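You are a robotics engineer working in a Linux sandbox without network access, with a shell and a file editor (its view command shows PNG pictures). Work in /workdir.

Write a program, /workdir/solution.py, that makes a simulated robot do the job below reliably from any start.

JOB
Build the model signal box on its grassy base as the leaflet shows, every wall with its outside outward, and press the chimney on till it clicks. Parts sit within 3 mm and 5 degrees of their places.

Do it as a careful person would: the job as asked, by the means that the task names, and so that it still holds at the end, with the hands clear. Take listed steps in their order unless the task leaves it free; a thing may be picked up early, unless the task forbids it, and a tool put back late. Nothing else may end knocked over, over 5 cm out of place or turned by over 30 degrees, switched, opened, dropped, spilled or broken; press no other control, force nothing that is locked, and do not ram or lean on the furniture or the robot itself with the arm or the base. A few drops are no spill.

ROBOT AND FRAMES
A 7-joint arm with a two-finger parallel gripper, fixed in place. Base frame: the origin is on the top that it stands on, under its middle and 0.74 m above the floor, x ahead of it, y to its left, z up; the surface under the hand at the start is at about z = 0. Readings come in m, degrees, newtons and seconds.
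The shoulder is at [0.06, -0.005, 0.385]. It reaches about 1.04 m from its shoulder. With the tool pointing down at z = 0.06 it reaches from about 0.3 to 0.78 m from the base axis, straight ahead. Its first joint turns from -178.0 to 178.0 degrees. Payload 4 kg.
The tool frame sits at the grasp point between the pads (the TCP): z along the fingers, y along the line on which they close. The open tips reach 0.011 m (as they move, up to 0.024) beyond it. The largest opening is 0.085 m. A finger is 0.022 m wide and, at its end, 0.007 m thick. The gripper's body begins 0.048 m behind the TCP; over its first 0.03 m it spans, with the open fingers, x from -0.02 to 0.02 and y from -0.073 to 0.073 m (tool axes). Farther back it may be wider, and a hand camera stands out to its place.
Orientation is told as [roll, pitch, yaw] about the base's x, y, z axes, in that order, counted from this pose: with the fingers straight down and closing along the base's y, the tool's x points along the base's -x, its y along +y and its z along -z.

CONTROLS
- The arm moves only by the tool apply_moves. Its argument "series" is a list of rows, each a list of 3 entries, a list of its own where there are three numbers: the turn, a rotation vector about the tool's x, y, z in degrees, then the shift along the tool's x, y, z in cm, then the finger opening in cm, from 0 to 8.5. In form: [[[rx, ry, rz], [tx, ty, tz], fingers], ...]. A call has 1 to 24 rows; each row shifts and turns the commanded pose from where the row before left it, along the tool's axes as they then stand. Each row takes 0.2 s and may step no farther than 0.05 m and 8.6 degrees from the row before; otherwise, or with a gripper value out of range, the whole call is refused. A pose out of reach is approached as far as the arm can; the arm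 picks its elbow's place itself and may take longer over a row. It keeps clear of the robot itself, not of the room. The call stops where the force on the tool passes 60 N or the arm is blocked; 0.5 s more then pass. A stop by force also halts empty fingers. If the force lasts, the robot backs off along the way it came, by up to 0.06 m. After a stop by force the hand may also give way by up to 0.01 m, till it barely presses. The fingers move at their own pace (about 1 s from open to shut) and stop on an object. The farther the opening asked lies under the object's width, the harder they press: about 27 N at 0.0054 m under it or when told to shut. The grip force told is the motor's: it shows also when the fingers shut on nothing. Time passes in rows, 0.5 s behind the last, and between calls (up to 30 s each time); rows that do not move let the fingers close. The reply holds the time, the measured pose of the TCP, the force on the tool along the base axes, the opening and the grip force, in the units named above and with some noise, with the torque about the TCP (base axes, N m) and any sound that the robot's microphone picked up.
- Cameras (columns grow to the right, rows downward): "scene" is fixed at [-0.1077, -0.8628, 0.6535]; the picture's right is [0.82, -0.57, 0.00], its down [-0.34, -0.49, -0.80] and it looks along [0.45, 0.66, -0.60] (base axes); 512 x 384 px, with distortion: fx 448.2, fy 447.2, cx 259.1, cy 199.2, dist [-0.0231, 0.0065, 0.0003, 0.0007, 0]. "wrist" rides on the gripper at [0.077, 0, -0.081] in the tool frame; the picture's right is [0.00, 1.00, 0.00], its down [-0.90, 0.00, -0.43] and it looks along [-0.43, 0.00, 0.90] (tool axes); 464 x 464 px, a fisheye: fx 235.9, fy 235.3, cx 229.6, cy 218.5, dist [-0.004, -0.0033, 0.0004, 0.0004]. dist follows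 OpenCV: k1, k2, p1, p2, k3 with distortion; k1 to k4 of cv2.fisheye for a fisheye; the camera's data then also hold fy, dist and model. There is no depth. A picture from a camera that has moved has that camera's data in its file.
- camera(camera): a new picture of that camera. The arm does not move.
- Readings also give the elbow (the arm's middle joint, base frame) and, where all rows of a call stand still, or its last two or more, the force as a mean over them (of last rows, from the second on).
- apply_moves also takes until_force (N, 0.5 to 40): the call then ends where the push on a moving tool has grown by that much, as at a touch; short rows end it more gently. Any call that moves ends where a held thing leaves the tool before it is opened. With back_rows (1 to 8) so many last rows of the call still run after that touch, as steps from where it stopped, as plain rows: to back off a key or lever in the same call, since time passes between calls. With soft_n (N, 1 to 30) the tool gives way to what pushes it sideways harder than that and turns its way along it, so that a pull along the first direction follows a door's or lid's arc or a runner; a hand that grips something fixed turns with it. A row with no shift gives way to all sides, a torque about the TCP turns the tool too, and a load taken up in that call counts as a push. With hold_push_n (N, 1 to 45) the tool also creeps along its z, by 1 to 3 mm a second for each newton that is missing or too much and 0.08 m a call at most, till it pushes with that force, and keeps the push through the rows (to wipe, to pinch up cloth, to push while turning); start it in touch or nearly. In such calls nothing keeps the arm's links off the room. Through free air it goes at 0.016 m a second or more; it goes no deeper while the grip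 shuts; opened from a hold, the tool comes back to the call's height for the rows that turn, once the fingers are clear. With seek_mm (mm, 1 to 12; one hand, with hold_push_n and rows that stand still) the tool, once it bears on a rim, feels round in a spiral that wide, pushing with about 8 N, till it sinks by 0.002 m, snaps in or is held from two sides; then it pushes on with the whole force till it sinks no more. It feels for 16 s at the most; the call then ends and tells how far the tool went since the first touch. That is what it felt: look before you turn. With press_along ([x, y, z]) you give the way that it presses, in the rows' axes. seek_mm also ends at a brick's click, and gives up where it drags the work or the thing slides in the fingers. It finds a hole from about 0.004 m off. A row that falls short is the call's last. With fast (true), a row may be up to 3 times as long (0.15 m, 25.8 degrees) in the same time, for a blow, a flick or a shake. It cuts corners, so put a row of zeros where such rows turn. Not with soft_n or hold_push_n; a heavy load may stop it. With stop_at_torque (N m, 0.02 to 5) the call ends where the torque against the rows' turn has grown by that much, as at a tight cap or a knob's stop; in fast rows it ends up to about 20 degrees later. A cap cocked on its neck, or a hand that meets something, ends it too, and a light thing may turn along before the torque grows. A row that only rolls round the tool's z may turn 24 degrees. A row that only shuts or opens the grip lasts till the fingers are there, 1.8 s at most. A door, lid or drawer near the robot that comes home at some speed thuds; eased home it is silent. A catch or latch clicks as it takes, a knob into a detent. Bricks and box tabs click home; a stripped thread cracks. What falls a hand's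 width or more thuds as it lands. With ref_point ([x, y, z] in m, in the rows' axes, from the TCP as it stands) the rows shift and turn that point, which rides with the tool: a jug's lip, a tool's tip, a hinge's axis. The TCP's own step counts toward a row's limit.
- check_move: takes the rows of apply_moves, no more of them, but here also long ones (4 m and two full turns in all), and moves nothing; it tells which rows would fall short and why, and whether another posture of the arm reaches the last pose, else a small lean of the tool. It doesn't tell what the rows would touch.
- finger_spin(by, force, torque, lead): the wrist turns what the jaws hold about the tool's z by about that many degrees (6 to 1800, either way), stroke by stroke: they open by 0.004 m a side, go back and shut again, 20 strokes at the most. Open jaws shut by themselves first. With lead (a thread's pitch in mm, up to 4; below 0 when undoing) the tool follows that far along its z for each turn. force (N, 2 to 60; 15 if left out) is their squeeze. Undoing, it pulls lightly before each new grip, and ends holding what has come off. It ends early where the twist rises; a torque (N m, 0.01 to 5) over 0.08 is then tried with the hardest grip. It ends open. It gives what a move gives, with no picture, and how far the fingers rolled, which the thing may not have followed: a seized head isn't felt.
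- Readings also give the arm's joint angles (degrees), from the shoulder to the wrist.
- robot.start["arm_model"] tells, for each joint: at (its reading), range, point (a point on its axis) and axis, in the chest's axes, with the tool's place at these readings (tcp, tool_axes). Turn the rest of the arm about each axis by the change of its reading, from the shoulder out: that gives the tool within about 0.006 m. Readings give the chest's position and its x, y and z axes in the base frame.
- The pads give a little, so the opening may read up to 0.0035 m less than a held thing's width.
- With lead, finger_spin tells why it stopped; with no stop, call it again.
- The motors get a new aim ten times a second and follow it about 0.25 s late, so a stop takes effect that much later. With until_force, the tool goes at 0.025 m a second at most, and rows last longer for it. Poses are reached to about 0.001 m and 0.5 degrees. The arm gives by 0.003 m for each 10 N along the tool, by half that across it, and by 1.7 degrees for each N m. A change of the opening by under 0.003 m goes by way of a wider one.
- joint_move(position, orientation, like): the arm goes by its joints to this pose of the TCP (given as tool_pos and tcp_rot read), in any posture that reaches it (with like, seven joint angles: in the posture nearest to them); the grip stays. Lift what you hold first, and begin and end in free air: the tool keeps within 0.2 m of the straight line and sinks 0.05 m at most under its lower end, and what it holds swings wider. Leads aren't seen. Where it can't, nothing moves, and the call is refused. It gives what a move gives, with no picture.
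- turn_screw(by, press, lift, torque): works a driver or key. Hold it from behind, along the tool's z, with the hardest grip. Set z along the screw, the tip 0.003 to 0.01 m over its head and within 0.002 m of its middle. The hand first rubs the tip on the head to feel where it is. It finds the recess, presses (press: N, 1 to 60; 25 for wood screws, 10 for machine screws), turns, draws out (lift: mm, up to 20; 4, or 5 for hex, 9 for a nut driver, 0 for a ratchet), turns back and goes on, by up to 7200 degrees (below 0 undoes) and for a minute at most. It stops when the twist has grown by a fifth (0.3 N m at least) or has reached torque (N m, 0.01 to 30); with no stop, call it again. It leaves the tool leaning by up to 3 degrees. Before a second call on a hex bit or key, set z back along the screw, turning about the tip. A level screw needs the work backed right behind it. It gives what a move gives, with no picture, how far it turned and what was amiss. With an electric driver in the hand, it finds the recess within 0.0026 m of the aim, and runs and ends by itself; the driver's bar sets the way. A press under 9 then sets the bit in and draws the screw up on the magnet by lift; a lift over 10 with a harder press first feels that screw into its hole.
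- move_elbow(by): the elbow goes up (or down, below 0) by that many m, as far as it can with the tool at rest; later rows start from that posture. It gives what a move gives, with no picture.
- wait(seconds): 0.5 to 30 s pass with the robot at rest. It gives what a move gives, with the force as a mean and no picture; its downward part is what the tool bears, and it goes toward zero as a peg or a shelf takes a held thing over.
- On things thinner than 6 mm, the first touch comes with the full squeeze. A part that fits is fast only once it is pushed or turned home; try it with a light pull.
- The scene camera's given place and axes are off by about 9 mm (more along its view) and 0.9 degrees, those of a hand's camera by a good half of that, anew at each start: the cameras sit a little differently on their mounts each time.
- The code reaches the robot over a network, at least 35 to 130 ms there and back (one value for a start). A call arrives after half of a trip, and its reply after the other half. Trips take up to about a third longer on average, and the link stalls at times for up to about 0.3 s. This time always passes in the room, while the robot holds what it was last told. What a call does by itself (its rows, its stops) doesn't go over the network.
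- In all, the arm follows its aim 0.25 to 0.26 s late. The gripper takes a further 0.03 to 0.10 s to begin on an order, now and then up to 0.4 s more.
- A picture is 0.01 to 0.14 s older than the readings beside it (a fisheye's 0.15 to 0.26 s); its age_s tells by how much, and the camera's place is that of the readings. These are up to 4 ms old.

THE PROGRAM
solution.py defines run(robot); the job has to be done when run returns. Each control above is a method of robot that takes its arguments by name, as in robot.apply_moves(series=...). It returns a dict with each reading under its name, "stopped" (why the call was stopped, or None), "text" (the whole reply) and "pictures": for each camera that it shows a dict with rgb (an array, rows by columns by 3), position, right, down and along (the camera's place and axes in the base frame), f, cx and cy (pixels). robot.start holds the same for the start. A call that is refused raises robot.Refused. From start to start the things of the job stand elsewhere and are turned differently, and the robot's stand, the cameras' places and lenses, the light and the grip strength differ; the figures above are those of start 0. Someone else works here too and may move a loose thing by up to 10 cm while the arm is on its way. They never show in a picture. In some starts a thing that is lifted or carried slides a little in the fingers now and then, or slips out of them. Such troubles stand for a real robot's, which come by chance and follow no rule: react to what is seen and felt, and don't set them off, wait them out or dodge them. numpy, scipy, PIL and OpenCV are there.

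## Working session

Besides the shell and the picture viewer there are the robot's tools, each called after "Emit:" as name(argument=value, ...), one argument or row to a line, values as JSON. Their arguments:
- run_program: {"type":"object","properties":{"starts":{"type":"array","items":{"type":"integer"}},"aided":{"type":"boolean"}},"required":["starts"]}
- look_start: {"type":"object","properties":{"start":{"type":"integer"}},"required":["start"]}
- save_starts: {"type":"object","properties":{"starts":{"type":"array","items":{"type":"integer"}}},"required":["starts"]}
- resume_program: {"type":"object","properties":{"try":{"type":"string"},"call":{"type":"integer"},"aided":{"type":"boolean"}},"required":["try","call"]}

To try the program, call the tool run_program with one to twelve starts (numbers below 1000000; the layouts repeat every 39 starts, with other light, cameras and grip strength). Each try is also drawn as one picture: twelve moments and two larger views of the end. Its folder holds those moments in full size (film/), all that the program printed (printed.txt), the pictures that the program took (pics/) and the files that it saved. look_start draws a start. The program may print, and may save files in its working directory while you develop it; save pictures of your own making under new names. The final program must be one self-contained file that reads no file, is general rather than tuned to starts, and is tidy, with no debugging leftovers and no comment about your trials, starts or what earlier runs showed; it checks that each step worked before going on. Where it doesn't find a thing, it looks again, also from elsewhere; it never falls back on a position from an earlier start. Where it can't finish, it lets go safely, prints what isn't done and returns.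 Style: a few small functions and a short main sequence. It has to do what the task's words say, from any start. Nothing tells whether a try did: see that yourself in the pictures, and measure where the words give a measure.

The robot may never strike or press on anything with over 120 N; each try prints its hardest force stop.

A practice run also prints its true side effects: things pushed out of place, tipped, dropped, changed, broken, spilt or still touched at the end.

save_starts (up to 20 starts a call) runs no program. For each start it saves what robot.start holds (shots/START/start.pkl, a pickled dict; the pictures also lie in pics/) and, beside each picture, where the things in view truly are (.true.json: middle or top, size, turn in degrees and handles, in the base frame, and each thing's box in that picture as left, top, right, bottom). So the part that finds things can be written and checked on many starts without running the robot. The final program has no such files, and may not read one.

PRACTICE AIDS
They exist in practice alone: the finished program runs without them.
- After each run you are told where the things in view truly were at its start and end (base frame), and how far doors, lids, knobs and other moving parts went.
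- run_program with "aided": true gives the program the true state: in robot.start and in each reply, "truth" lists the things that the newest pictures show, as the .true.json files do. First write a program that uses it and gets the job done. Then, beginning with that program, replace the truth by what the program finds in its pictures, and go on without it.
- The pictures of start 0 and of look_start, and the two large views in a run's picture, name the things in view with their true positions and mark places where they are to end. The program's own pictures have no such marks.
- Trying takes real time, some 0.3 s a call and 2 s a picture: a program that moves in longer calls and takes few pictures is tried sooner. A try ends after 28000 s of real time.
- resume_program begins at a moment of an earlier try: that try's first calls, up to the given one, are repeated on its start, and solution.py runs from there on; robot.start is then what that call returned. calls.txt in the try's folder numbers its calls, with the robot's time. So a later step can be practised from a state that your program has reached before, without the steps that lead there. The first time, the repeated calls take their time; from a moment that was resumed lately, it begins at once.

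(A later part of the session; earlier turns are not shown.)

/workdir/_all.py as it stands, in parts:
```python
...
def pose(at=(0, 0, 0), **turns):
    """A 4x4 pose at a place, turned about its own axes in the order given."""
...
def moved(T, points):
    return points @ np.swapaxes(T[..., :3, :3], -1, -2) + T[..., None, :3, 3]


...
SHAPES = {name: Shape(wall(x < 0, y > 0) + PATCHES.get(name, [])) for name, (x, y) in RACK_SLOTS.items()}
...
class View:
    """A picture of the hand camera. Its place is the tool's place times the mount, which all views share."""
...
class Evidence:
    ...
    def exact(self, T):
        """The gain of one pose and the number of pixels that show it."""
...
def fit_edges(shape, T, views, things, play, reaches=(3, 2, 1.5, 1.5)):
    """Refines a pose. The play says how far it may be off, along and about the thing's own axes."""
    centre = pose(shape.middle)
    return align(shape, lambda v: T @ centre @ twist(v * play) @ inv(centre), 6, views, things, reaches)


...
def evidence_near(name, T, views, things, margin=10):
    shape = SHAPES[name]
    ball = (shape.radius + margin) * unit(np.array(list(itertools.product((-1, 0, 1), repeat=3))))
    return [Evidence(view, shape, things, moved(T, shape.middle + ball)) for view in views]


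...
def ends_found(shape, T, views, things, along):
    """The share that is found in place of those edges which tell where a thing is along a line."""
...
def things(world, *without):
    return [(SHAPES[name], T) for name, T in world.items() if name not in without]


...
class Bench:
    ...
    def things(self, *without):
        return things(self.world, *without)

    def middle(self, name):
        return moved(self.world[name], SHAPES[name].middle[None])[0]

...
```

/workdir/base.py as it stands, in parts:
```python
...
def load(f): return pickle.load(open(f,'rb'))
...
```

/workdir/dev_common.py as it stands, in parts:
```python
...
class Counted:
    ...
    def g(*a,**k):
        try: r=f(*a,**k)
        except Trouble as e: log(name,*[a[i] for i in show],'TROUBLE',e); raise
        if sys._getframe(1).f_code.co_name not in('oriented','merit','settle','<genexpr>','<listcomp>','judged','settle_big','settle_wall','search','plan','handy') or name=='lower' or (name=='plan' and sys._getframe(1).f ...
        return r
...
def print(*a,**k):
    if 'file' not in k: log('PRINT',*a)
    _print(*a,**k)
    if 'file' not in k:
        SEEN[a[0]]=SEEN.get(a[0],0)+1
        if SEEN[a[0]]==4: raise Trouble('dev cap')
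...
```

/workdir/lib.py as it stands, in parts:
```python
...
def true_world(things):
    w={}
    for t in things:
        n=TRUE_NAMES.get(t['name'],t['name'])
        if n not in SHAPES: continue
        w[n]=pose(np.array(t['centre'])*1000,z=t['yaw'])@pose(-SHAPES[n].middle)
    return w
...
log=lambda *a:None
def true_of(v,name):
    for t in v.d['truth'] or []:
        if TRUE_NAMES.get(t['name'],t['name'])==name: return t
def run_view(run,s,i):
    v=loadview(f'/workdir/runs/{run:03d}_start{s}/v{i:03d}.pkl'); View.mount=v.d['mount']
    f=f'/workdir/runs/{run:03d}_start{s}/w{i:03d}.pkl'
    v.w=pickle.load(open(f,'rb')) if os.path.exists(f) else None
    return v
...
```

```bash
cd /workdir && cat src/60_plan.py
```

```text
# ---------------------------------------------------------------- planning

# The leaflet's order. Each part has the part that takes it, its pose there, and how far above that it first meets it.
PLACES = {
    'staircase': ('base', pose((-113, 11.2, 18)), 3),
    'locking frame': ('base', pose((0, 0, 18)), 3),
    'plain short wall': ('base', pose((-65, 0, 18), z=-90), 56),
    'plain long wall': ('base', pose((0, 42, 18), z=180), 56),
    'brick door wall': ('base', pose((65, 0, 18), z=90), 56),
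    'windowed wall': ('base', pose((0, -42, 18)), 56),
    'floor': ('base', pose((0, 0, 74)), 5),
    'stove': ('floor', pose((38, 18, 6)), 5),
    'lever frame': ('floor', pose((-8, -20, 6)), 3),
    'boarded door wall': ('floor', pose((-65, 0, 6), z=-90), 50),
    'long boarded wall': ('floor', pose((0, 42, 6), z=180), 50),
    'short glazed wall': ('floor', pose((65, 0, 6), z=90), 50),
    'long glazed wall': ('floor', pose((0, -42, 6)), 50),
    'roof': ('floor', pose((0, 0, 50)), 7),
    'chimney': ('roof', pose((42, 32, 25)), 6),
}
ALIKE = {'locking frame': 180, 'chimney': 90, 'stove': 15}
# Pairs of faces to hold: their middle with y across them, the width between them, and their size along x and z.
HANDLES = {
    'staircase': [(pose((10, 0, 35)), 22, (28, 24)), (pose((0, 0, 3), z=90), 70, (22, 6))],
    'locking frame': [(pose((0, 0, 16)), 18.2, (40, 20)), (pose((0, 0, 13), z=90), 70, (18, 26))],
    'lever frame': [(pose((0, 0, 7)), 13.8, (40, 14)), (pose((0, 0, 7), z=90), 60, (14, 14))],
    'floor': [(pose((-6, 13, 17)), 14, (36, 20))],
    'roof': [(pose((0, 0, 40)), 14.5, (40, 16))],
    'stove': [(pose((0, 0, 14)), 16, (6, 20))],
    'chimney': [(pose((0, 0, 17)), 16, (14, 22))],
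}
for name in RACK_SLOTS:
    length, _, height = np.ptp(SHAPES[name].corners, axis=0)
    HANDLES[name] = [(pose((0, 0, height - 14)), 5, (56, 28)), (pose((0, 0, height / 2), x=90), height, (length, 5)),
                     (pose((0, 0, height / 2), z=90, y=90), length, (height, 5))][:2 + int(length < 80)]
Move = collections.namedtuple('Move', 'start goal grasp width opening release')


def things(world, *without):
    return [(SHAPES[name], T) for name, T in world.items() if name not in without]


def alike(name, T):
    """The poses in which a part looks the same as in this one."""
    return [T @ pose(z=turn) for turn in range(0, 360, ALIKE.get(name, 360))]


def place(world, name):
    host, T, _ = PLACES[name]
    return world[host] @ T


@functools.cache
def grasps(name):
    """Tool poses in a part's frame, their widths and costs. It is best if much of the pads touches, over the centre of mass."""
    pad = np.array([(x, 0, -z) for x in np.arange(-10.5, 11) for z in np.arange(.5, 28)])
    found = []
    for handle, width, (length, height) in HANDLES[name]:
        centre = moved(inv(handle), SHAPES[name].centre[None])[0]
        for tilt, x, z in itertools.product(range(-180, 180, 6), np.linspace(-1, 1, 7) * min(length / 2 + 4, 18),
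                                            np.linspace(-1, 1, 11) * (height / 2 + 3.5)):
            tips = pose((x, 0, z), y=180 + tilt)
            touch = moved(tips, pad)
            touch = touch[(np.abs(touch[:, 0]) <= length / 2) & (np.abs(touch[:, 2]) <= height / 2)]
            if len(touch) > 14:
                cost = 15 * np.log(len(pad) / len(touch)) + np.abs(touch.mean(0) - centre) @ (.8, 0, .2) + np.hypot(x, z) / 5
                found += [(handle @ tips @ pose((0, 0, -tip(width)), z=flip), width, cost + width / 3) for flip in (0, 180)]
    return [np.array(column) for column in zip(*found)]


def way_out(T):
    """The steepest direction in which the open fingers slide off what is between them."""
    return unit(np.array([0, 0, 1]) - T[2, 1] * T[:3, 1])


def possible(tools):
    """A quick test of tool poses: in reach, closing about level and off the table."""
    lowest = moved(tools, np.array([(11, 0, 12), (-11, 0, 12), (-45, 0, -80), (112, 0, -80)]))[..., 2].min(-1)
    return reachable(tools) & reachable(raised(tools, 70)) & (abs(tools[..., 2, 1]) < .72) & (lowest > 0)


def opening_for(shape, T, grasp, width, others, margin):
    """The opening with which the hand can come to a part at T in this grasp, or leave it; None if there is none."""
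    tool = T @ grasp
    for opening in np.minimum(width + np.array([12, 7] if margin > 1 else [4]), 85):
        if all(clear(pose(way_out(tool) * height) @ tool, opening, others, margin) for height in (0, 12, 30, 60)):
            return opening if clear(tool, opening, [(shape, T)], 1) else None


def moves(name, start, goals, others, steepest, failed):
    """Yields ways to take a part with one grasp to one of some poses that differ in place and yaw, the best first.
    Tool poses like those that have failed come later."""
    if not len(goals):
        return
    tools, widths, costs = grasps(name)
    starts, goals, shape = np.array(alike(name, start)), np.array(goals), SHAPES[name]
    tilt, picks = lean(goals[0] @ tools), starts[:, None] @ tools
    drops = np.zeros((len(goals), len(tools)), bool)
    drops[:, tilt < steepest] = possible(goals[:, None] @ tools[tilt < steepest])
    costs = costs + lean(picks) ** 2 / 100 + tilt ** 2 / 70 + abs(polar(picks)[3] - 160) / 60 + 30 * abs(picks[..., 2, 1])
    costs += np.clip(10 - wrist_bend(picks)[0], 0, 30) / 3
    for T in failed:
        costs += 8 * ((picks[..., :3, :3] * T[:3, :3]).sum((-1, -2)) > 2.9)
    options = [(costs[i, j] + extra, i, j, margin) for i, j in np.argwhere(possible(picks) & drops.any(0) & (lean(picks) < 62))
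               for margin, extra in ((4, 0), (2, 8), (1, 20))]
    options.sort()
    for k in np.unique(np.geomspace(1, len(options), 4000).astype(int)) if options else ():
        _, i, j, margin = options[k - 1]
        opening = opening_for(shape, starts[i], tools[j], widths[j], others, margin)
        for goal in sorted(goals[drops[:, j]], key=lambda T: abs(polar(T @ tools[j])[3] - 150)) if opening else ():
            release = opening_for(shape, goal, tools[j], widths[j], others, max(margin, 1.5))
            if release:
                yield Move(starts[i], goal, tools[j], widths[j], opening, release)


def stances(name, T):
    """The ways in which a part can wait for a new grasp, those most like its pose T first. Walls can stand on any edge."""
    turned = [pose(y=turn) @ pose(-SHAPES[name].middle) for turn in (90, -90, 180) if name in RACK_SLOTS]
    ways = rests(name) + [raised(way, -moved(way, SHAPES[name].corners)[:, 2].min()) for way in turned]
    return sorted(ways, key=lambda way: -way[2, :3] @ T[2, :3])


def stands(name, T):
    """Whether a part is a wall that stands on an edge."""
    return name in RACK_SLOTS and abs(T[2, 1]) < .25 and np.abs(T[2, :3]).max() > .96


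def free_spots(name, near, others):
    """Places on the table with room for a part and the hand, where the arm reaches well, the best and nearest first."""
    ring = np.array([(0, 0, 6)] + [pose(z=a)[:3, :3] @ (SHAPES[name].radius, 0, 6) for a in range(0, 360, 30)])
    spots = [((x, y, 0), abs(np.hypot(x - SHOULDER[0], y) - 480)) for x in range(100, 601, 40) for y in range(-680, 681, 40)]
    costs = {spot: norm(spot - near) + 10 * max(off, 80) - 30 * gap(ring + spot, others, 50) for spot, off in spots if off < 160}
    return sorted(costs, key=costs.get)


def stopovers(world, name, stance):
    """Poses in which a part can wait for a new grasp: a standing wall in a free slot, others on the bare table."""
    if stands(name, stance):
        others = things(world, name, 'rack')
        waits = [world['rack'] @ pose((x, y, 6), z=turn) @ stance for x, y in RACK_SLOTS.values() for turn in (0, 180)]
    else:
        others = things(world, name)
        waits = [pose(spot, z=yaw) @ stance for spot in free_spots(name, world[name][:3, 3], others)[:12:3] for yaw in range(0, 360, 30)]
    return [T for T in waits if gap(moved(T, SHAPES[name].points), others, 8) == 8]


def plan(world, name, stops, failed=()):
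    """The first move of a way that takes a part to its place with so many stopovers, or None."""
    others, start = things(world, name), world[name]
    if not stops:
        return next(moves(name, start, alike(name, place(world, name)), others, 50 if name in RACK_SLOTS else 27, failed), None)
    ways = stances(name, start)
    if stops == 1:
        ways = rests(name)[:1] + [way for way in ways if stands(name, way) and abs(way[2, 2]) < .5]
    for stance in ways[:1] if stops == 3 else ways:
        waits = stopovers(world, name, stance)
        for move in itertools.islice(moves(name, start, waits, others, 62, failed), 40 // stops ** 2):
            if plan({**world, name: move.goal}, name, stops - 1):
                return move


def handy(world, name):
    """Whether a part can be taken straight to its place, with room to spare, once those before it are built in."""
    world = dict(world)
    for other in itertools.takewhile(name.__ne__, PLACES):
        if PLACES[other][0] in world:
            world[other] = place(world, other)
    move = plan(world, name, 0)
    return bool(move) and move.opening > move.width + 5


def redirected(world, name, move, goals):
    """The move of a held part, changed to end at the first of these goals that its grasp allows."""
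    for goal in goals:
        release = possible(goal @ move.grasp) and opening_for(SHAPES[name], goal, move.grasp, move.width, things(world), 1.5)
        if release:
            return move._replace(goal=goal, release=release)
    raise Trouble('the hand cannot take it there')


def viewpoint(point, distance, things, cost):
    """The cheapest tool pose from which the camera sees a point, clear of the fingers, from about this distance."""
    tools = np.array([pose(point, z=yaw) @ DOWN @ pose(y=pitch, x=roll) @ pose(-View.mount[:3, 3] - far * pose(y=-18)[:3, 2])
                      for yaw in range(0, 360, 20) for pitch in range(-45, 46, 15) for roll in (-25, 0, 25)
                      for far in (distance, distance + 50)])
    for T in sorted(tools[reachable(tools) & (wrist_bend(tools)[0] > 8)], key=lambda T: cost(T) + lean(T) + norm(T[:3, 3] - point) / 2):
        eye = moved(T, View.mount[None, :3, 3])[0]
        if clear(T, 85, things, 15, every=4) and gap(np.linspace(eye, point, 30)[:-8], things, 8) == 8:
            return T
    raise Trouble('there is no clear view')
```

```bash
cd /workdir && cat src/70_work.py
```

```text
# ---------------------------------------------------------------- keeping track of things

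SURVEY = (-10, 400), (-50, 600), (-80, 420), (-45, 340), (25, 400), (60, 400)
LOOSE = 'base', 'leaflet', 'rack', 'floor', 'roof', 'board', 'staircase', 'locking frame', 'lever frame', 'chimney', 'stove'


class Bench:
    """The arm, the poses of the things that are known, which thing carries which, and the parts that are in place."""

    def __init__(self, robot):
        self.arm, self.world, self.carrier, self.built = Arm(robot), {'stand': np.eye(4)}, {}, []
        self.held, self.move, self.failed, self.missed = None, None, [], []

    def things(self, *without):
        return things(self.world, *without)

    def middle(self, name):
        return moved(self.world[name], SHAPES[name].middle[None])[0]

    def riders(self, name):
        return [rider for other, under in self.carrier.items() if under == name for rider in (other, *self.riders(other))]

    def update(self, name, T):
        """Notes a new pose. What stands on the thing goes along."""
        for rider in self.riders(name):
            self.world[rider] = T @ inv(self.world[name]) @ self.world[rider]
        self.world[name] = T

    def forget(self, name):
        self.world.pop(name, None)
        self.carrier.pop(name, None)

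    def look_at(self, point, distance, earlier=(), face=(0, 0, 0)):
        """A picture of a point, from near the hand but away from the earlier views, and if need be with a face in sight."""
        def cost(T):
            eye = moved(T, View.mount[None, :3, 3])[0]
            spacing = min([110] + [norm(eye - view.camera[:3, 3]) for view in earlier])
            facing = np.clip(unit(eye - point) @ face, -.5, .6)
            return abs(polar(T)[3] - polar(self.arm.aim)[3]) / 3 - 2 * spacing - 400 * abs(facing) - 100 * (facing > .4)

        self.arm.opening, obstacles = 85, self.things() + self.missed
        self.arm.travel(viewpoint(point, distance, obstacles, cost), obstacles)
        return self.arm.look()

    def look_round(self, turn):
        """Pictures of the whole table from above, from other places at each turn."""
        views = []
        for bearing, radius in SURVEY:
            tool = from_polar(bearing + (0, -12, 10)[turn % 3], radius, 245, (90, 130, 240)[turn % 3], 0, 0)
            self.arm.travel(tool, self.things() + self.missed)
            views.append(self.arm.look())
        return views

    def stays(self, name, views, least=.35):
        """Whether a thing is still about where it was; its pose is then refined."""
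        T, edges = slide(SHAPES[name], self.world[name], views, self.things(name), (3, 2, 1.5, 1.5))
        if edges > least:
            self.update(name, T)
        return edges > least

    def seek(self, name, views, shunned=()):
        """Searches these views for a thing and tells whether it was found. A doubtful find does where none is known."""
        others = self.things(name, *self.riders(name))
        walls = [self.middle(wall) for wall in RACK_SLOTS if wall in self.world and name in set(RACK_SLOTS) - {wall}]
        found = search('full rack' if name == 'rack' else name, views, others, [*shunned, *walls])
        if found and (convincing(found) or name not in self.world or (self.riders(name) and found.colours > .7)):
            self.update(name, found.pose)
            return True
        return False


def take_stock(bench, views):
    """Searches these views for the things that are not known yet, or that are no longer where they were."""
    world = bench.world
    for name in LOOSE:
        if name in bench.built or name == bench.held:
            continue
        new = name not in world
        if new or slide(SHAPES[name], world[name], views, bench.things(name))[1] < .3:
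            bench.seek(name, views)
        if new and name == 'rack' and name in world:
            world.update({wall: world[name] @ pose((x, y, 6)) for wall, (x, y) in RACK_SLOTS.items()})
            bench.carrier.update(dict.fromkeys(RACK_SLOTS, name))
        if new and name == 'board' and {'board', 'floor'} < set(world):
            world[name] = min((world[name] @ pose(z=turn) for turn in (0, 180)),
                              key=lambda T: norm((T @ pose((-45, -48, 0)) - world['floor'])[:2, 3]))


def get_ready(bench):
    """Sets the camera's mount on the base, and finds the things on the table."""
    mount = View.mount
    for turn in range(4):
        bench.world, View.mount = {'stand': np.eye(4)}, mount
        views, close = bench.look_round(turn), []
        bench.world['room'] = room_corner(views, bench.things())
        if bench.seek('base', views) and bench.seek('leaflet', views):
            while len(close) < 4:
                close.append(bench.look_at(bench.world['base'][:3, 3] + (0, 0, 50), 200, close))
            bench.world['base'], edges = calibrate(SHAPES['base'], bench.world['base'], close + views, bench.things('base'))
            if edges > .5:
                bench.forget('leaflet')
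                return take_stock(bench, views)
    raise Trouble('the base is not to be seen clearly')


def fit_snugly(bench, name, views):
    """The pose of a part if it sits in its seat, and the share of its edges that speak for that."""
    return fit_edges(SHAPES[name], bench.world[name], views, bench.things(name), (1, 1, .2, .5, .2, .7))


def sight(bench, name, views, was):
    """Refines a part's pose from close views. Tells whether it is there. One that was felt into its seat is trusted to sit."""
    T, others = bench.world[name], bench.things(name)
    found = (settle_wall if stands(name, T) else settle)(name, T, views, others)
    if bench.carrier.get(name) == PLACES[name][0] and in_place(bench.world, name):
        T, edges = fit_snugly(bench, name, views)
        if edges > max(.28, .7 * found.edges):
            bench.world[name] = T
            return True
    there = found.edges > .45 and found.colours > (0 if name in RACK_SLOTS else .7)
    if there:
        bench.world[name] = oriented(name, found.pose, was, views, others) if name in RACK_SLOTS else found.pose
    return there


def inspect(bench, name, was):
    """Close views of a part, and whether they show it. After trouble, or for a wall that is not upright, it takes two."""
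    T, views = bench.world[name], []
    plain = not bench.failed and (T[2, 2] > .96 or name not in RACK_SLOTS)
    for decisive in plain, True:
        views.append(bench.look_at(bench.middle(name), 130 + SHAPES[name].radius / 2, views, -T[:3, 1] * stands(name, T)))
        if decisive and sight(bench, name, views, was):
            return views, True
    return views, False


def locate(bench, name):
    """Makes sure of a part's pose with close views, and gives these. Where it isn't, the search goes farther and farther."""
    refuted, was = [], bench.world.get(name, np.eye(4))
    for turn in range(6):
        views, there = inspect(bench, name, was) if name in bench.world else ([], False)
        if there:
            bench.missed = []
            return views
        if views:
            refuted.append(bench.middle(name))
            bench.missed = bench.missed or [(SHAPES[name], bench.world[name])]
        carrier = bench.carrier.get(name)
        if turn % 2 == 0 and views and (not carrier or bench.stays(carrier, views, .25)) and bench.seek(name, views):
            bench.carrier.pop(name, None)
            continue
        views = bench.look_round(turn)
        take_stock(bench, views)
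        if not carrier or norm(bench.middle(name) - refuted[-1]) < 3:
            bench.forget(name)
            bench.seek(name, views, refuted[1:])
    raise Trouble('it is nowhere to be seen')


# ---------------------------------------------------------------- handling parts

HOVER = 58 + SLIDE
NUDGES = (0, 0), (0, 0), (.8, 0), (-.8, 0), (0, .8), (0, -.8), (1.5, 0), (-1.5, 0), (0, 1.5), (0, -1.5)
RACK_NUDGES = [(0, y) for y in (0, 1.2, -1.2, 2.4, -2.4, 3.6, -3.6)]


def pick(bench, name, move, views):
    """Takes a part as the move says, and lifts it."""
    arm, others = bench.arm, bench.things(name)
    tool, arm.opening = move.start @ move.grasp, float(move.opening)
    arm.travel(pose(way_out(tool) * 45) @ tool, bench.things())
    views = [*views, arm.look()]
    found = (settle_wall(name, move.start, views, others) if stands(name, move.start)
             else judged(move.start, evidence_near(name, move.start, views, others), others))
    if found.edges < .35 or np.greater(apart(found.pose, move.start), (8, 10)).any():
        raise Trouble('it is not where it was')
    bench.world[name], tool = found.pose, found.pose @ move.grasp
    arm.creep(pose(way_out(tool) * 32) @ tool, within=.7)
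    if arm.feel(tool[:3, 3] - arm.tool[:3, 3], 5, 4):
        raise Trouble('the fingers met something')
    arm.creep(tool, within=.6)
    arm.grip(0)
    if not -min(4, move.width / 2) < arm.width - move.width < 2.5:
        arm.grip(move.opening)
        raise Trouble('the fingers missed it')
    grasp = move.grasp @ twist(untwist(inv(tool) @ arm.tool) * (1, 0, 1, 0, 1, 0))
    arm.load, bench.held, bench.move = [(SHAPES[name], inv(grasp))], name, move._replace(start=found.pose, grasp=grasp)
    bench.forget(name)
    if arm.feel((0, 0, 40), 12, 5):
        raise Trouble('it does not lift')


def lookouts(move, aside):
    """Tool poses from which the camera sees the goal of a held part."""
    at = move.goal[:3, 3]
    for height in HOVER, HOVER + 50:
        tools = [pose(at + (0, 0, height), z=turn) @ pose(-at) @ move.goal @ move.grasp for turn in (0, 40, -40, 80, -80)]
        yield next(filter(reachable, np.array(tools) @ pose((-aside, 0, 0))), tools[0])


def approach(bench, name, host):
    """Carries the held part towards its goal, and makes sure of the pose of the thing that is to take it."""
    seat = inv(bench.world[host]) @ bench.move.goal
    for turn in range(4):
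        views = []
        for tool in lookouts(bench.move, 100 if SHAPES[name].radius > 80 else 0):
            bench.arm.travel(tool, bench.things())
            views.append(bench.arm.look())
            if bench.stays(host, views, .25 if host == 'rack' else .35):
                bench.move = bench.move._replace(goal=bench.world[host] @ seat)
                return
        if host in bench.built and (turn == 2 or bench.stays('base', views)):
            bench.built.remove(host)
            raise Trouble(f'the {host} is not as it was')
        if turn or not bench.seek('rack' if host == 'rack' else 'base', views):
            take_stock(bench, bench.look_round(turn))
        bench.move = redirected(bench.world, name, bench.move, [bench.world[host] @ seat])
    raise Trouble(f'the {host} is not to be seen clearly')


def lower(arm, goal, grasp, entry):
    """Lowers the held part towards its goal till it touches. Gives the height that is left, if it has not slid."""
    seat, shape = goal @ grasp, arm.load[0][0]
    corners = moved(goal, shape.corners)
    foot = moved(inv(seat), corners[corners[:, 2] < corners[:, 2].min() + 1]).mean(0)
    height = arm.tool[2, 3] - seat[2, 3]
    for low, step, force in (entry + SLIDE + 2, 8, 5), (entry + 3, 1.5, 3), (entry - 4, 1, 4), (SLIDE + 2, 4, 6), (3, 1.5, 4), (-4 if entry else -30, 1, 4):
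        if low < height - .5:
            if height > entry:
                arm.creep(raised(seat, height), foot, .35 if step < 2 else 1)
            if arm.feel((0, 0, low - height), force, step):
                return arm.tool[2, 3] - seat[2, 3]
            height = low
    raise Trouble('there is nothing under it')


def insert(arm, goal, grasp, entry, nudges):
    """Feels the held part into its seat. As it may have slid in the fingers, a touch beside the seat tells the rim's height."""
    def again(x, y, height):
        arm.follow(line(arm.aim, raised(arm.aim, height + 3 - (arm.tool - goal @ grasp)[2, 3])))
        return lower(arm, pose(x * np.cross(goal[:3, 1], (0, 0, 1)) + y * goal[:3, 1]) @ goal, grasp, entry)

    first, inside = lower(arm, goal, grasp, entry), entry / 3 if entry < 20 else SLIDE + 2
    if first < inside:
        return
    if entry < 20:
        rim = again(4, 4, first + entry)
        inside = max(entry / 3, max(rim, first) - entry / 2)
    elif first > entry - 3:
        rim = first
    else:
        raise Trouble('it jams')
    if not any(again(x, y, max(rim, first)) < inside for x, y in nudges):
        raise Trouble('it does not go in')


def press(arm, till_click):
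    """Pushes the held part home."""
    for force in (8, 14, 20, 28) if till_click else (7,):
        arm.feel((0, 0, -8), force)
        if not till_click or 'snap' in arm.heard or 'click' in arm.heard:
            return
    raise Trouble('it does not click')


def put(bench, name, final):
    """Takes the held part to its goal, which is its place or a stopover, and lets go there."""
    arm = bench.arm
    host, _, entry = PLACES[name] if final else ('rack', None, 9) if stands(name, bench.move.goal) else (None, None, 0)
    if host:
        approach(bench, name, host)
    goal, grasp, arm.heard = bench.move.goal, bench.move.grasp, ''
    if np.greater(apart(arm.aim, raised(goal @ grasp, HOVER)), (8, 3)).any():
        arm.travel(raised(goal @ grasp, HOVER), bench.things())
    if host:
        insert(arm, goal, grasp, entry, NUDGES if final else RACK_NUDGES)
        press(arm, final and name == 'chimney')
        bench.carrier[name] = host
    else:
        lower(arm, goal, grasp, entry)
    bench.world[name] = goal
    arm.grip(bench.move.release)
    bench.held = None
    arm.follow(line(arm.aim, raised(arm.aim, 30), 8) + [raised(arm.aim, 60)], rest=2)


def seated(bench, name):
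    """Whether a picture from where the hand is shows the part just as it should sit."""
    T, edges = fit_snugly(bench, name, [bench.arm.look()])
    if edges > .42:
        bench.world[name] = T
    return edges > .42 and in_place(bench.world, name)


def in_place(world, name):
    middle = pose(SHAPES[name].middle)
    return any(np.less(apart(world[name] @ middle, T @ middle), (2, 3 + 5 * (name == 'stove'))).all()
               for T in alike(name, place(world, name)))


def recover(bench, turn):
    """After trouble: backs off, looks round, and sets a part down if it is still in the hand."""
    arm, name, move = bench.arm, bench.held, bench.move
    arm.follow([], rest=2)
    T = arm.tool @ inv(move.grasp) if name else None
    if arm.width < 1.5:
        arm.load = []
    if arm.feel((0, 0, 40), 10, 10):
        withdraw(arm)
    if name and not arm.load:
        bench.held, bench.world[name] = None, raised(T, move.start[2, 3] - T[2, 3])
    if turn > 2 or not bench.held:
        take_stock(bench, bench.look_round(turn))
    if bench.held:
        ways = [stances(name, like)[0] for like in (move.start, move.goal)[::-1 if move.width == 5 else 1]]
        bench.move = redirected(bench.world, name, move, [wait for way in ways for wait in stopovers({**bench.world, name: T}, name, way)])
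        put(bench, name, False)


def carry(bench, name, move, views, final):
    """Makes a move with a part. Tells whether it sits in its place after that."""
    bench.failed.append(move.start @ move.grasp)
    pick(bench, name, move, views)
    put(bench, name, final)
    if not final:
        bench.failed = []
    return final and seated(bench, name)


def set_aside(bench, name):
    """Moves a part that is not handy to the bare table, if it can, while the house is still low."""
    world = bench.world
    if name not in world or not handy(world, name):
        views = locate(bench, name)
        ways = [] if handy(world, name) else [rests(name)[0], stances(name, world[name])[0]]
        move = next((move for way in ways
                     for move in moves(name, world[name], stopovers(world, name, way), things(world, name), 62, bench.failed)), None)
        if move:
            carry(bench, name, move, views, False)
    return True


def build_in(bench, name):
    """Makes one move with a part. Tells whether it is in its place now, or has to wait for the part that takes it."""
    host = PLACES[name][0]
    if host not in ['base', *bench.built]:
        return True
    views = locate(bench, name)
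    if not in_place(bench.world, name):
        plans = ((stops, plan(bench.world, name, stops, bench.failed)) for stops in range(4))
        stops, move = next((pair for pair in plans if pair[1]), (0, None))
        if not move:
            raise Trouble('there is no way to take it')
        if not carry(bench, name, move, views, not stops):
            return False
    bench.carrier[name], bench.failed = host, []
    bench.built.append(name)
    return True


def persist(step, bench, name):
    """Repeats a step with a part till it is done, and starts over after trouble."""
    trouble = None
    for turn in range(16):
        try:
            if trouble:
                recover(bench, turn)
            trouble = None
            if step(bench, name):
                return
        except Trouble as error:
            trouble = error
            print(f'{name}: {trouble}')
    raise Trouble(f'the {name} keeps failing')


def withdraw(arm):
    """Lets go of whatever is held, at the first touch below it, and lifts the hand clear."""
    if arm.load:
        arm.load = []
        arm.feel((0, 0, -arm.tool[2, 3]), 4, 3)
        arm.grip(arm.width + 10)
    arm.feel((0, 0, 100), 10, 20)


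def run(robot):
    bench = Bench(robot)
    try:
        get_ready(bench)
        for name in 'stove', 'lever frame', 'chimney':
            persist(set_aside, bench, name)
        for name in [*PLACES] * 3:
            if name not in bench.built:
                persist(build_in, bench, name)
    except (Trouble, robot.Refused) as trouble:
        print(f'Stopped: {trouble}')
    withdraw(bench.arm)
    if len(bench.built) < len(PLACES):
        print('Not in place:', ', '.join(name for name in PLACES if name not in bench.built))
```

```bash
cd /workdir && cat dev_common.py dev_drop.py lib.py ed.py test_wall.py slides.py wall_err.py build.sh; ls runs; ls runs/024_start3 | head -20
```

```text
import pickle, time, traceback, sys
np.set_printoptions(suppress=True,linewidth=250,precision=2)
CALLS=[0]; LAST={}
def short(x):
    if isinstance(x,Sighting): return f'S(c{x.colours:.2f} e{x.edges:.2f} {untwist(x.pose)})'
    if isinstance(x,Move): return f'Move(grasp {untwist(x.grasp)} w{x.width} o{x.opening} r{x.release} lean {lean(x.start@x.grasp):.0f}/{lean(x.goal@x.grasp):.0f} goal {untwist(x.goal)})'
    if isinstance(x,np.ndarray) and x.shape==(4,4): return str(untwist(x))
    if isinstance(x,(float,np.floating)): return f'{x:.2f}'
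    if isinstance(x,tuple): return '('+', '.join(map(short,x))+')'
    if isinstance(x,Shape): return [k for k,S in SHAPES.items() if S is x][0]
    if isinstance(x,list): return f'[{len(x)}]'
    return str(x)
def log(*a):
    print(f'[{CALLS[0]} v{LAST.get("view")}]',*map(short,a),file=open('log.txt','a'))
class Counted:
    def __init__(self,robot): self._r=robot
    def __getattr__(self,k):
        a=getattr(self._r,k)
        if k in('start','Refused'): return a
        def f(**kw):
            CALLS[0]+=1; r=a(**kw); LAST['time']=r.get('time',LAST.get('time'))
            if 'would fall short' in r: log('SHORT',r['would fall short'][:90])
            if r.get('heard'): log('HEARD',r['heard'])
            if r.get('stopped') and 'as much as was asked' not in str(r['stopped']): log('STOPPED',r['stopped'])
            with open('replies.txt','a') as o: o.write(f'{CALLS[0]} {k} '+str({q:(v if q!='series' else (len(v),np.round(np.sum([x[1] for x in v],0)*10,2).tolist(),v[-1][2])) for q,v in kw.items()})+' -> '+re.sub(r'(elbow|chest|joints allow)[^|]*\|?','',str(r.get('text')).replace('\n',' | '))[:700]+'\n')
            return r
        return f
import re
_count=itertools.count(); SEEN={}
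def look(self):
    r=self.robot.camera(camera='wrist'); p=r['pictures']['wrist']
    v=View(p,self.tool,round(max(self.width,0)),self.load); v.number=LAST['view']=next(_count); b=LAST['bench']
    q={k:x for k,x in p.items() if k!='rgb'}; q['png']=cv2.imencode('.png',p['rgb'])[1]
    pickle.dump(dict(picture=q,tool=self.tool,opening=round(max(self.width,0)),load=[(short(S),T) for S,T in self.load],mount=View.mount,truth=r.get('truth'),time=LAST.get('time'),world=dict(b.world),built=list(b.built),carrier=dict(b.carrier)),open(f'v{v.number:03d}.pkl','wb'))
    return v
Arm.look=look
def traced(name,show,owner=None):
    f=getattr(owner,name) if owner else globals()[name]
    def g(*a,**k):
        try: r=f(*a,**k)
        except Trouble as e: log(name,*[a[i] for i in show],'TROUBLE',e); raise
        if sys._getframe(1).f_code.co_name not in('oriented','merit','settle','<genexpr>','<listcomp>','judged','settle_big','settle_wall','search','plan','handy') or name=='lower' or (name=='plan' and sys._getframe(1).f_code.co_name=='<genexpr>'): log(name,*[a[i] for i in show],'->',r)
        return r
    setattr(owner,name,g) if owner else globals().__setitem__(name,g)
for n,show in dict(search=[0],settle=[0],settle_wall=[0],judged=[],slide=[0],fit_edges=[0],calibrate=[],plan=[1,2],lower=[],press=[],pick=[1],put=[1,2],seated=[1],recover=[],redirected=[1],room_corner=[]).items(): traced(n,show)
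_persist=persist
def persist(step,bench,name):
    pickle.dump(dict(world=bench.world,built=bench.built,carrier=bench.carrier,mount=View.mount,aim=bench.arm.aim,opening=bench.arm.opening,calls=CALLS[0]),open(f'c{len(bench.built):02d}.pkl','wb'))
    log('=====',len(bench.built),step.__name__,name,'time',LAST.get('time'),'cpu',round(time.process_time()))
    _persist(step,bench,name)
traced('unwind',[],Arm); traced('handy',[1]); traced('oriented',[0])
_init=Bench.__init__
def __init(self,robot): LAST['bench']=self; _init(self,robot)
Bench.__init__=__init
_print=print
def print(*a,**k):
    if 'file' not in k: log('PRINT',*a)
    _print(*a,**k)
    if 'file' not in k:
        SEEN[a[0]]=SEEN.get(a[0],0)+1
        if SEEN[a[0]]==4: raise Trouble('dev cap')
_run=run
def run(robot):
    robot=Counted(robot)
    try: _run(robot)
    except Exception: traceback.print_exc(file=open('log.txt','a')); print('CRASH',repr(sys.exc_info()[1]))
    log('===== end time',LAST.get('time'),'cpu',round(time.process_time())); LAST['bench'].arm.look()


# dev: drops each listed part once on its way, then lets the program recover
DROP=list(RACK_SLOTS); _dropped=set(); _follow=Arm.follow
def follow(self,path,rest=0,**o):
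    b=LAST['bench']
    if self.load and b.held in DROP and b.held not in _dropped and len(path)>5 and not o and norm((path[-1]-path[0])[:2,3])>100:
        _dropped.add(b.held); rng=np.random.default_rng(int(abs(self.tool[0,3])*1000)); k=rng.integers(1,len(path)-1)
        op=self.opening; rows=self.rows([self.aim,*path[:k+2]]); rows[-2][2]=rows[-1][2]=self.hold/10+1.2
        self.note(self.robot.apply_moves(series=rows[:24])); self.aim=self.tool; log('SABOTAGE',b.held,self.tool[:3,3].round())
        self.note(self.robot.apply_moves(series=[[[0,0,0],[0,0,0],0]])); self.hold=self.width
        raise Trouble('it has slipped')
    return _follow(self,path,rest,**o)
Arm.follow=follow
_persist2=persist
def persist(step,bench,name):
    if len(bench.built)>=13: raise Trouble('enough')
    _persist2(step,bench,name)
import os; os.environ['OMP_NUM_THREADS']='1'; os.environ['OPENBLAS_NUM_THREADS']='1'
import glob,pickle,time,sys,json,re
exec(compile(''.join(open(f).read() for f in sorted(glob.glob('/workdir/src/*.py'))),'/workdir/_all.py','exec'))
open('/workdir/_all.py','w').write(''.join(open(f).read() for f in sorted(glob.glob('/workdir/src/*.py'))))
from base import load,save,grid,cat,bright,rot_of,camR,start,truth
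np.set_printoptions(suppress=True,linewidth=200,precision=2)
cv2.setNumThreads(1)
def wire(view,things,im=None,z=2,col=(0,255,255)):
    im=bright(cv2.resize(view.rgb,None,fx=z,fy=z,interpolation=cv2.INTER_CUBIC)) if im is None else im
    for S,T in things:
        eye=moved(inv(T),view.camera[None,:3,3])[0]; P,tan,f,g=S.edges; up=S.planes[:,:3]@eye+S.planes[:,3]>0
        keep=(up[f]!=up[g])|(up[f]&((S.planes[f,:3]*S.planes[g,:3]).sum(1)<0.88)); P=P[keep]
        if not len(P): continue
        P=P[S.cast(eye,unit(P-eye))[0]>norm(P-eye,axis=1)-0.3]
        for u in (view.project(moved(T,P))+.5)*z-.5:
            if np.abs(u).max()<5000: cv2.circle(im,tuple(np.round(u).astype(int)),0 if z<3 else 1,col,-1)
    return im
def loadview(f):
    d=load(f); p=dict(d['picture']); p['rgb']=cv2.imdecode(p['png'],1)
    v=View(p,d['tool'],d['opening'],[(SHAPES[k],T) for k,T in d.get('load',[])]); v.d=d
    return v
TRUE_NAMES={'grassy kit base':'base','windowed long brick wall':'windowed wall','plain long brick wall':'plain long wall','plain short brick wall':'plain short wall','cabin floor':'floor','round stove':'stove','slate roof':'roof','brick staircase':'staircase','brick chimney':'chimney','signal box leaflet':'leaflet'}
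def true_world(things):
    w={}
    for t in things:
        n=TRUE_NAMES.get(t['name'],t['name'])
        if n not in SHAPES: continue
        w[n]=pose(np.array(t['centre'])*1000,z=t['yaw'])@pose(-SHAPES[n].middle)
    return w
def crop(view,shape,T,n=300,things=None,pad=10):
    uv=view.project(moved(T,shape.corners)); lo,hi=uv.min(0)-pad,uv.max(0)+pad; z=n/(hi-lo).max(); mid=(lo+hi)/2
    A=np.array([[z,0,n/2-z*mid[0]],[0,z,n/2-z*mid[1]]]); im=bright(cv2.warpAffine(view.rgb,A,(n,n),flags=cv2.INTER_CUBIC))
    for S,T in things if things is not None else [(shape,T)]:
        eye=moved(inv(T),view.camera[None,:3,3])[0]; P,tan,f,g=S.edges; up=S.planes[:,:3]@eye+S.planes[:,3]>0
        keep=(up[f]!=up[g])|(up[f]&((S.planes[f,:3]*S.planes[g,:3]).sum(1)<0.88)); P=P[keep]
        if not len(P): continue
        P=P[S.cast(eye,unit(P-eye))[0]>norm(P-eye,axis=1)-0.3]
        for u in view.project(moved(T,P))@A[:,:2].T+A[:,2]:
            if np.abs(u).max()<5000: cv2.circle(im,tuple(np.round(u).astype(int)),1 if z>4 else 0,(0,255,255),-1)
    return im
log=lambda *a:None
def true_of(v,name):
    for t in v.d['truth'] or []:
        if TRUE_NAMES.get(t['name'],t['name'])==name: return t
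def run_view(run,s,i):
    v=loadview(f'/workdir/runs/{run:03d}_start{s}/v{i:03d}.pkl'); View.mount=v.d['mount']
    f=f'/workdir/runs/{run:03d}_start{s}/w{i:03d}.pkl'
    v.w=pickle.load(open(f,'rb')) if os.path.exists(f) else None
    return v
def label(im,t): cv2.putText(im,t,(4,14),0,.45,(255,255,0),1); return im
def sub(f,a,b):
    s=open(f).read(); assert s.count(a)==1,(f,a,s.count(a)); open(f,'w').write(s.replace(a,b))
def sub(f,a,b):
    f='/workdir/'+f; s=open(f).read(); assert s.count(a)==1,(f,a,s.count(a)); open(f,'w').write(s.replace(a,b))
def cut(f,a,b,new):
    f='/workdir/'+f; s=open(f).read(); i=s.index(a); j=s.index(b,i) if b else len(s); open(f,'w').write(s[:i]+new+s[j:])
from lib import *
run=int(sys.argv[1]); out=[]
for s in map(int,sys.argv[2:]):
    prev=None
    for l in open(f'runs/{run:03d}_start{s}/log.txt'):
        m=re.match(r'\[\d+ v(\d+)\] settle_wall (.*) -> S',l)
        if not m: continue
        i,n=int(m[1]),m[2]; v=run_view(run,s,i); vs=[run_view(run,s,i-1),v] if prev==(i-1,n) else [v]; View.mount=v.d['mount']
        t=true_of(v,n); W=v.d['world']; prev=(i,n)
        if not t or t['tilt']>20: continue
        T0=true_world([t])[n]; T=W[n].copy(); c=np.array(t['centre'])*1000; ex=lambda T:(moved(T,SHAPES[n].middle[None])[0]-c)@T[:3,:3]
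        T=T@pose((-ex(T)[0]+np.random.default_rng(i).uniform(-5,5),0,0)); t0=time.time()
        f=settle_wall(n,T,vs,things(W,n)); e=ex(f.pose); face=max(abs(unit(u.camera[:3,3]-c)@T[:3,1]) for u in vs)
        out.append((e[0],e[1],f.edges,f.colours,time.time()-t0))
        if abs(e[0])>1.2 or abs(e[1])>1.2 or f.edges<.5 or f.colours<.3: print(s,i,n,len(vs),e,f'e{f.edges:.2f} c{f.colours:.2f} face {face:.2f} ends {ends_found(SHAPES[n],f.pose,vs,things(W,n),T[:3,0]):.2f}')
out=np.array(out); print(len(out),out.mean(0),out.std(0))
from lib import *
def rows(r,s):
    fs=sorted(glob.glob(f'runs/{r:03d}_start{s}/v*.pkl')); D=[load(f) for f in fs]; tr=lambda d,n:next((t for t in d['truth'] or [] if TRUE_NAMES.get(t['name'],t['name'])==n),None)
    last=None
    for i,d in enumerate(D):
        if d['load']:
            n,P=d['load'][0]; t=tr(d,n)
            if not t: continue
            T=d['tool']@P; c=moved(T,SHAPES[n].middle[None])[0]; e=(np.array(t['centre'])*1000-c)@T[:3,:3]
            if norm(e)>1.6 or t['tilt']>2:
                if last is None or last[0]!=n or norm(e-last[1])>1.5: print(f'{s} v{i} {n}: in-hand error (part axes) {e.round(1)} tilt {t["tilt"]} lean {lean(d["tool"]):.0f} t={d["time"]}')
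            last=(n,e)
        else: last=None
    seen={}
    for i,d in enumerate(D):
        for t in d['truth'] or []:
            n=TRUE_NAMES.get(t['name'],t['name']); c=np.array(t['centre'])*1000
            cur=[k for k in PLACES if k not in d['built']][:1]
            if n in seen and norm(c-seen[n][0])>2.5 and n not in cur and not (n in d['built'] and n not in seen[n][2]): print(f'{s} v{seen[n][1]}-{i} MOVED {n} by {(c-seen[n][0]).round()} yaw {t.get("yaw",0)-seen[n][3]:.0f} (at {cur}) t={d["time"]}')
            seen[n]=(c,i,d['built'],t.get('yaw',0))
if __name__=='__main__':
    for s in map(int,sys.argv[2:]): rows(int(sys.argv[1]),s)
from lib import *
run=int(sys.argv[1]); name=sys.argv[2]
for s in map(int,sys.argv[3:]):
    out=[]
    for m in re.finditer(r'v(\d+)\] settle_wall (.*?) -> S\(c(\S+) e(\S+) \[(.*?)\]',open(f'runs/{run:03d}_start{s}/log.txt').read()):
        i,n=int(m[1]),m[2]
        if name not in n: continue
        v=run_view(run,s,i); T=twist(np.array(m[5].split(),float)); t=true_of(v,n); c=moved(T,SHAPES[n].middle[None])[0]
        if t: e=(c-np.array(t['centre'])*1000)@T[:3,:3]; out.append(f'v{i} x{e[0]:.1f} y{e[1]:.1f} e{m[4]} cos{-T[:3,1]@unit(v.camera[:3,3]-c):.1f}')
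    print(s,' | '.join(out[:6]))
#!/bin/bash
# build.sh [dev files]: solution.py from src/
cd /workdir; cat src/*.py "$@" > solution.py; python -m pyflakes solution.py 2>/dev/null; python -c "compile(open('solution.py').read(),'s','exec')"
002_start1
004_start0
005_start0
006_start0
007_start0
008_start17
008_start18
008_start25
008_start31
009_start0
010_start0
011_start0
012_start0
013_start1
013_start10
013_start11
013_start12
013_start2
013_start3
013_start4
013_start5
013_start6
013_start7
013_start8
013_start9
014_start1
014_start12
014_start3
014_start5
015_start3
015_start5
016_start14
016_start18
016_start19
016_start25
016_start26
016_start27
016_start29
016_start31
016_start33
016_start37
016_start6
016_start7
017_start31
018_start31
019_start31
020_start31
021_start31
022_start0
023_start0
023_start17
023_start2
023_start20
023_start24
023_start31
024_start1
024_start10
024_start17
024_start20
024_start21
024_start24
024_start3
024_start31
024_start34
024_start35
024_start36
024_start8
c00.pkl
c01.pkl
c02.pkl
c03.pkl
c04.pkl
c05.pkl
c06.pkl
c07.pkl
c08.pkl
c09.pkl
c10.pkl
c11.pkl
c12.pkl
c13.pkl
c14.pkl
calls.txt
film
film.png
log.txt
pics
```

```bash
cd /workdir && cat > scan_wall.py <<'E'
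from lib import *
run=int(sys.argv[1]); out=[]
for s in map(int,sys.argv[2:]):
    prev=None
    for l in open(f'runs/{run:03d}_start{s}/log.txt'):
        m=re.match(r'\[\d+ v(\d+)\] settle_wall (.*) -> S',l)
        if not m: continue
        i,n=int(m[1]),m[2]; v=run_view(run,s,i); vs=[run_view(run,s,i-1),v] if prev==(i-1,n) else [v]; View.mount=v.d['mount']
        t=true_of(v,n); W=v.d['world']; prev=(i,n)
        if not t or t['tilt']>3: continue
        T=W[n].copy(); c=np.array(t['centre'])*1000
        T=true_world([t])[n]
        if (T[:3,1]@W[n][:3,1])<0: T=T@pose(z=180)
        if abs(T[:3,1]@W[n][:3,1])<.9: T=T@pose(z=90)
        if (T[:3,1]@W[n][:3,1])<0: T=T@pose(z=180)
        T=pose(c-moved(T,SHAPES[n].middle[None])[0])@T
        th=things(W,n); ev=evidence_near(n,T,vs,th); S=SHAPES[n]
        T,e=fit_edges(S,T,vs,th,np.array([.3,.7,.1,1,.05,.5]))
        xs=np.arange(-20,20.1,1)
        ends=[ends_found(S,T@pose((x,0,0)),vs,th,T[:3,0]) for x in xs]; g=np.array([sum(q.exact(T@pose((x,0,0))) for q in ev) for x in xs])
        out.append(dict(s=s,i=i,n=n,nv=len(vs),e=e,ends=np.array(ends),gain=g[:,0],area=g[:,1]))
pickle.dump(out,open(f'scan_{run}_{sys.argv[2]}.pkl','wb')); print(len(out))
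E
time (python scan_wall.py 24 1 3 8 10 17 20 & python scan_wall.py 24 21 24 31 34 35 36; wait)
```

```text
116
121
real	2m14.452s
user	4m16.438s
sys	0m4.660s
```

```bash
cd /workdir && cat > scan_eval.py <<'E'
import pickle,glob,numpy as np,collections
np.set_printoptions(suppress=True,linewidth=220,precision=2)
D=sum((pickle.load(open(f,'rb')) for f in glob.glob('scan_24_*.pkl')),[]); xs=np.arange(-20,20.1,1)
F={'ends':lambda d:d['ends'],'gain':lambda d:d['gain'],'col':lambda d:d['gain']/(d['area']+20),
   **{f'e+{k}c':(lambda d,k=k:d['ends']+k*d['gain']/(d['area']+20)) for k in (.3,.6,1,2)}}
for k,f in F.items():
    bad=collections.Counter(); marg=[]
    for d in D:
        y=f(d); m=y[abs(xs)<=1].max()-y[abs(xs)>2].max(); marg.append(m)
        if m<0: bad[d['n']]+=1
    print(k,len(D),dict(bad),np.percentile(marg,[2,5,10,50]))
for d in D:
    y=F['e+0.6c'](d); m=y[abs(xs)<=1].max()-y[abs(xs)>2].max()
    if m<.03: print(d['s'],d['i'],d['n'],d['nv'],f"e{d['e']:.2f}",'best',xs[y.argmax()],'ends',xs[d['ends'].argmax()],'gain',xs[d['gain'].argmax()],f"{d['ends'][20]:.2f} {d['gain'][20]/d['area'][20]:.2f}")
E
python scan_eval.py
```

```text
ends 237 {'windowed wall': 23, 'plain short wall': 3, 'plain long wall': 1} [-0.12 -0.06 -0.01  0.21]
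gain 237 {'short glazed wall': 1} [ 178.79  285.69  361.69 1417.59]
col 237 {'short glazed wall': 1} [0.01 0.02 0.03 0.17]
e+0.3c 237 {'short glazed wall': 1, 'plain short wall': 1} [0.06 0.14 0.2  0.42]
e+0.6c 237 {'short glazed wall': 1} [0.14 0.17 0.26 0.5 ]
e+1c 237 {'short glazed wall': 1} [0.2  0.26 0.33 0.59]
e+2c 237 {'short glazed wall': 1} [0.3  0.39 0.46 0.78]
24 129 short glazed wall 1 e0.72 best -6.0 ends 0.0 gain -2.0 0.48 2.47
```

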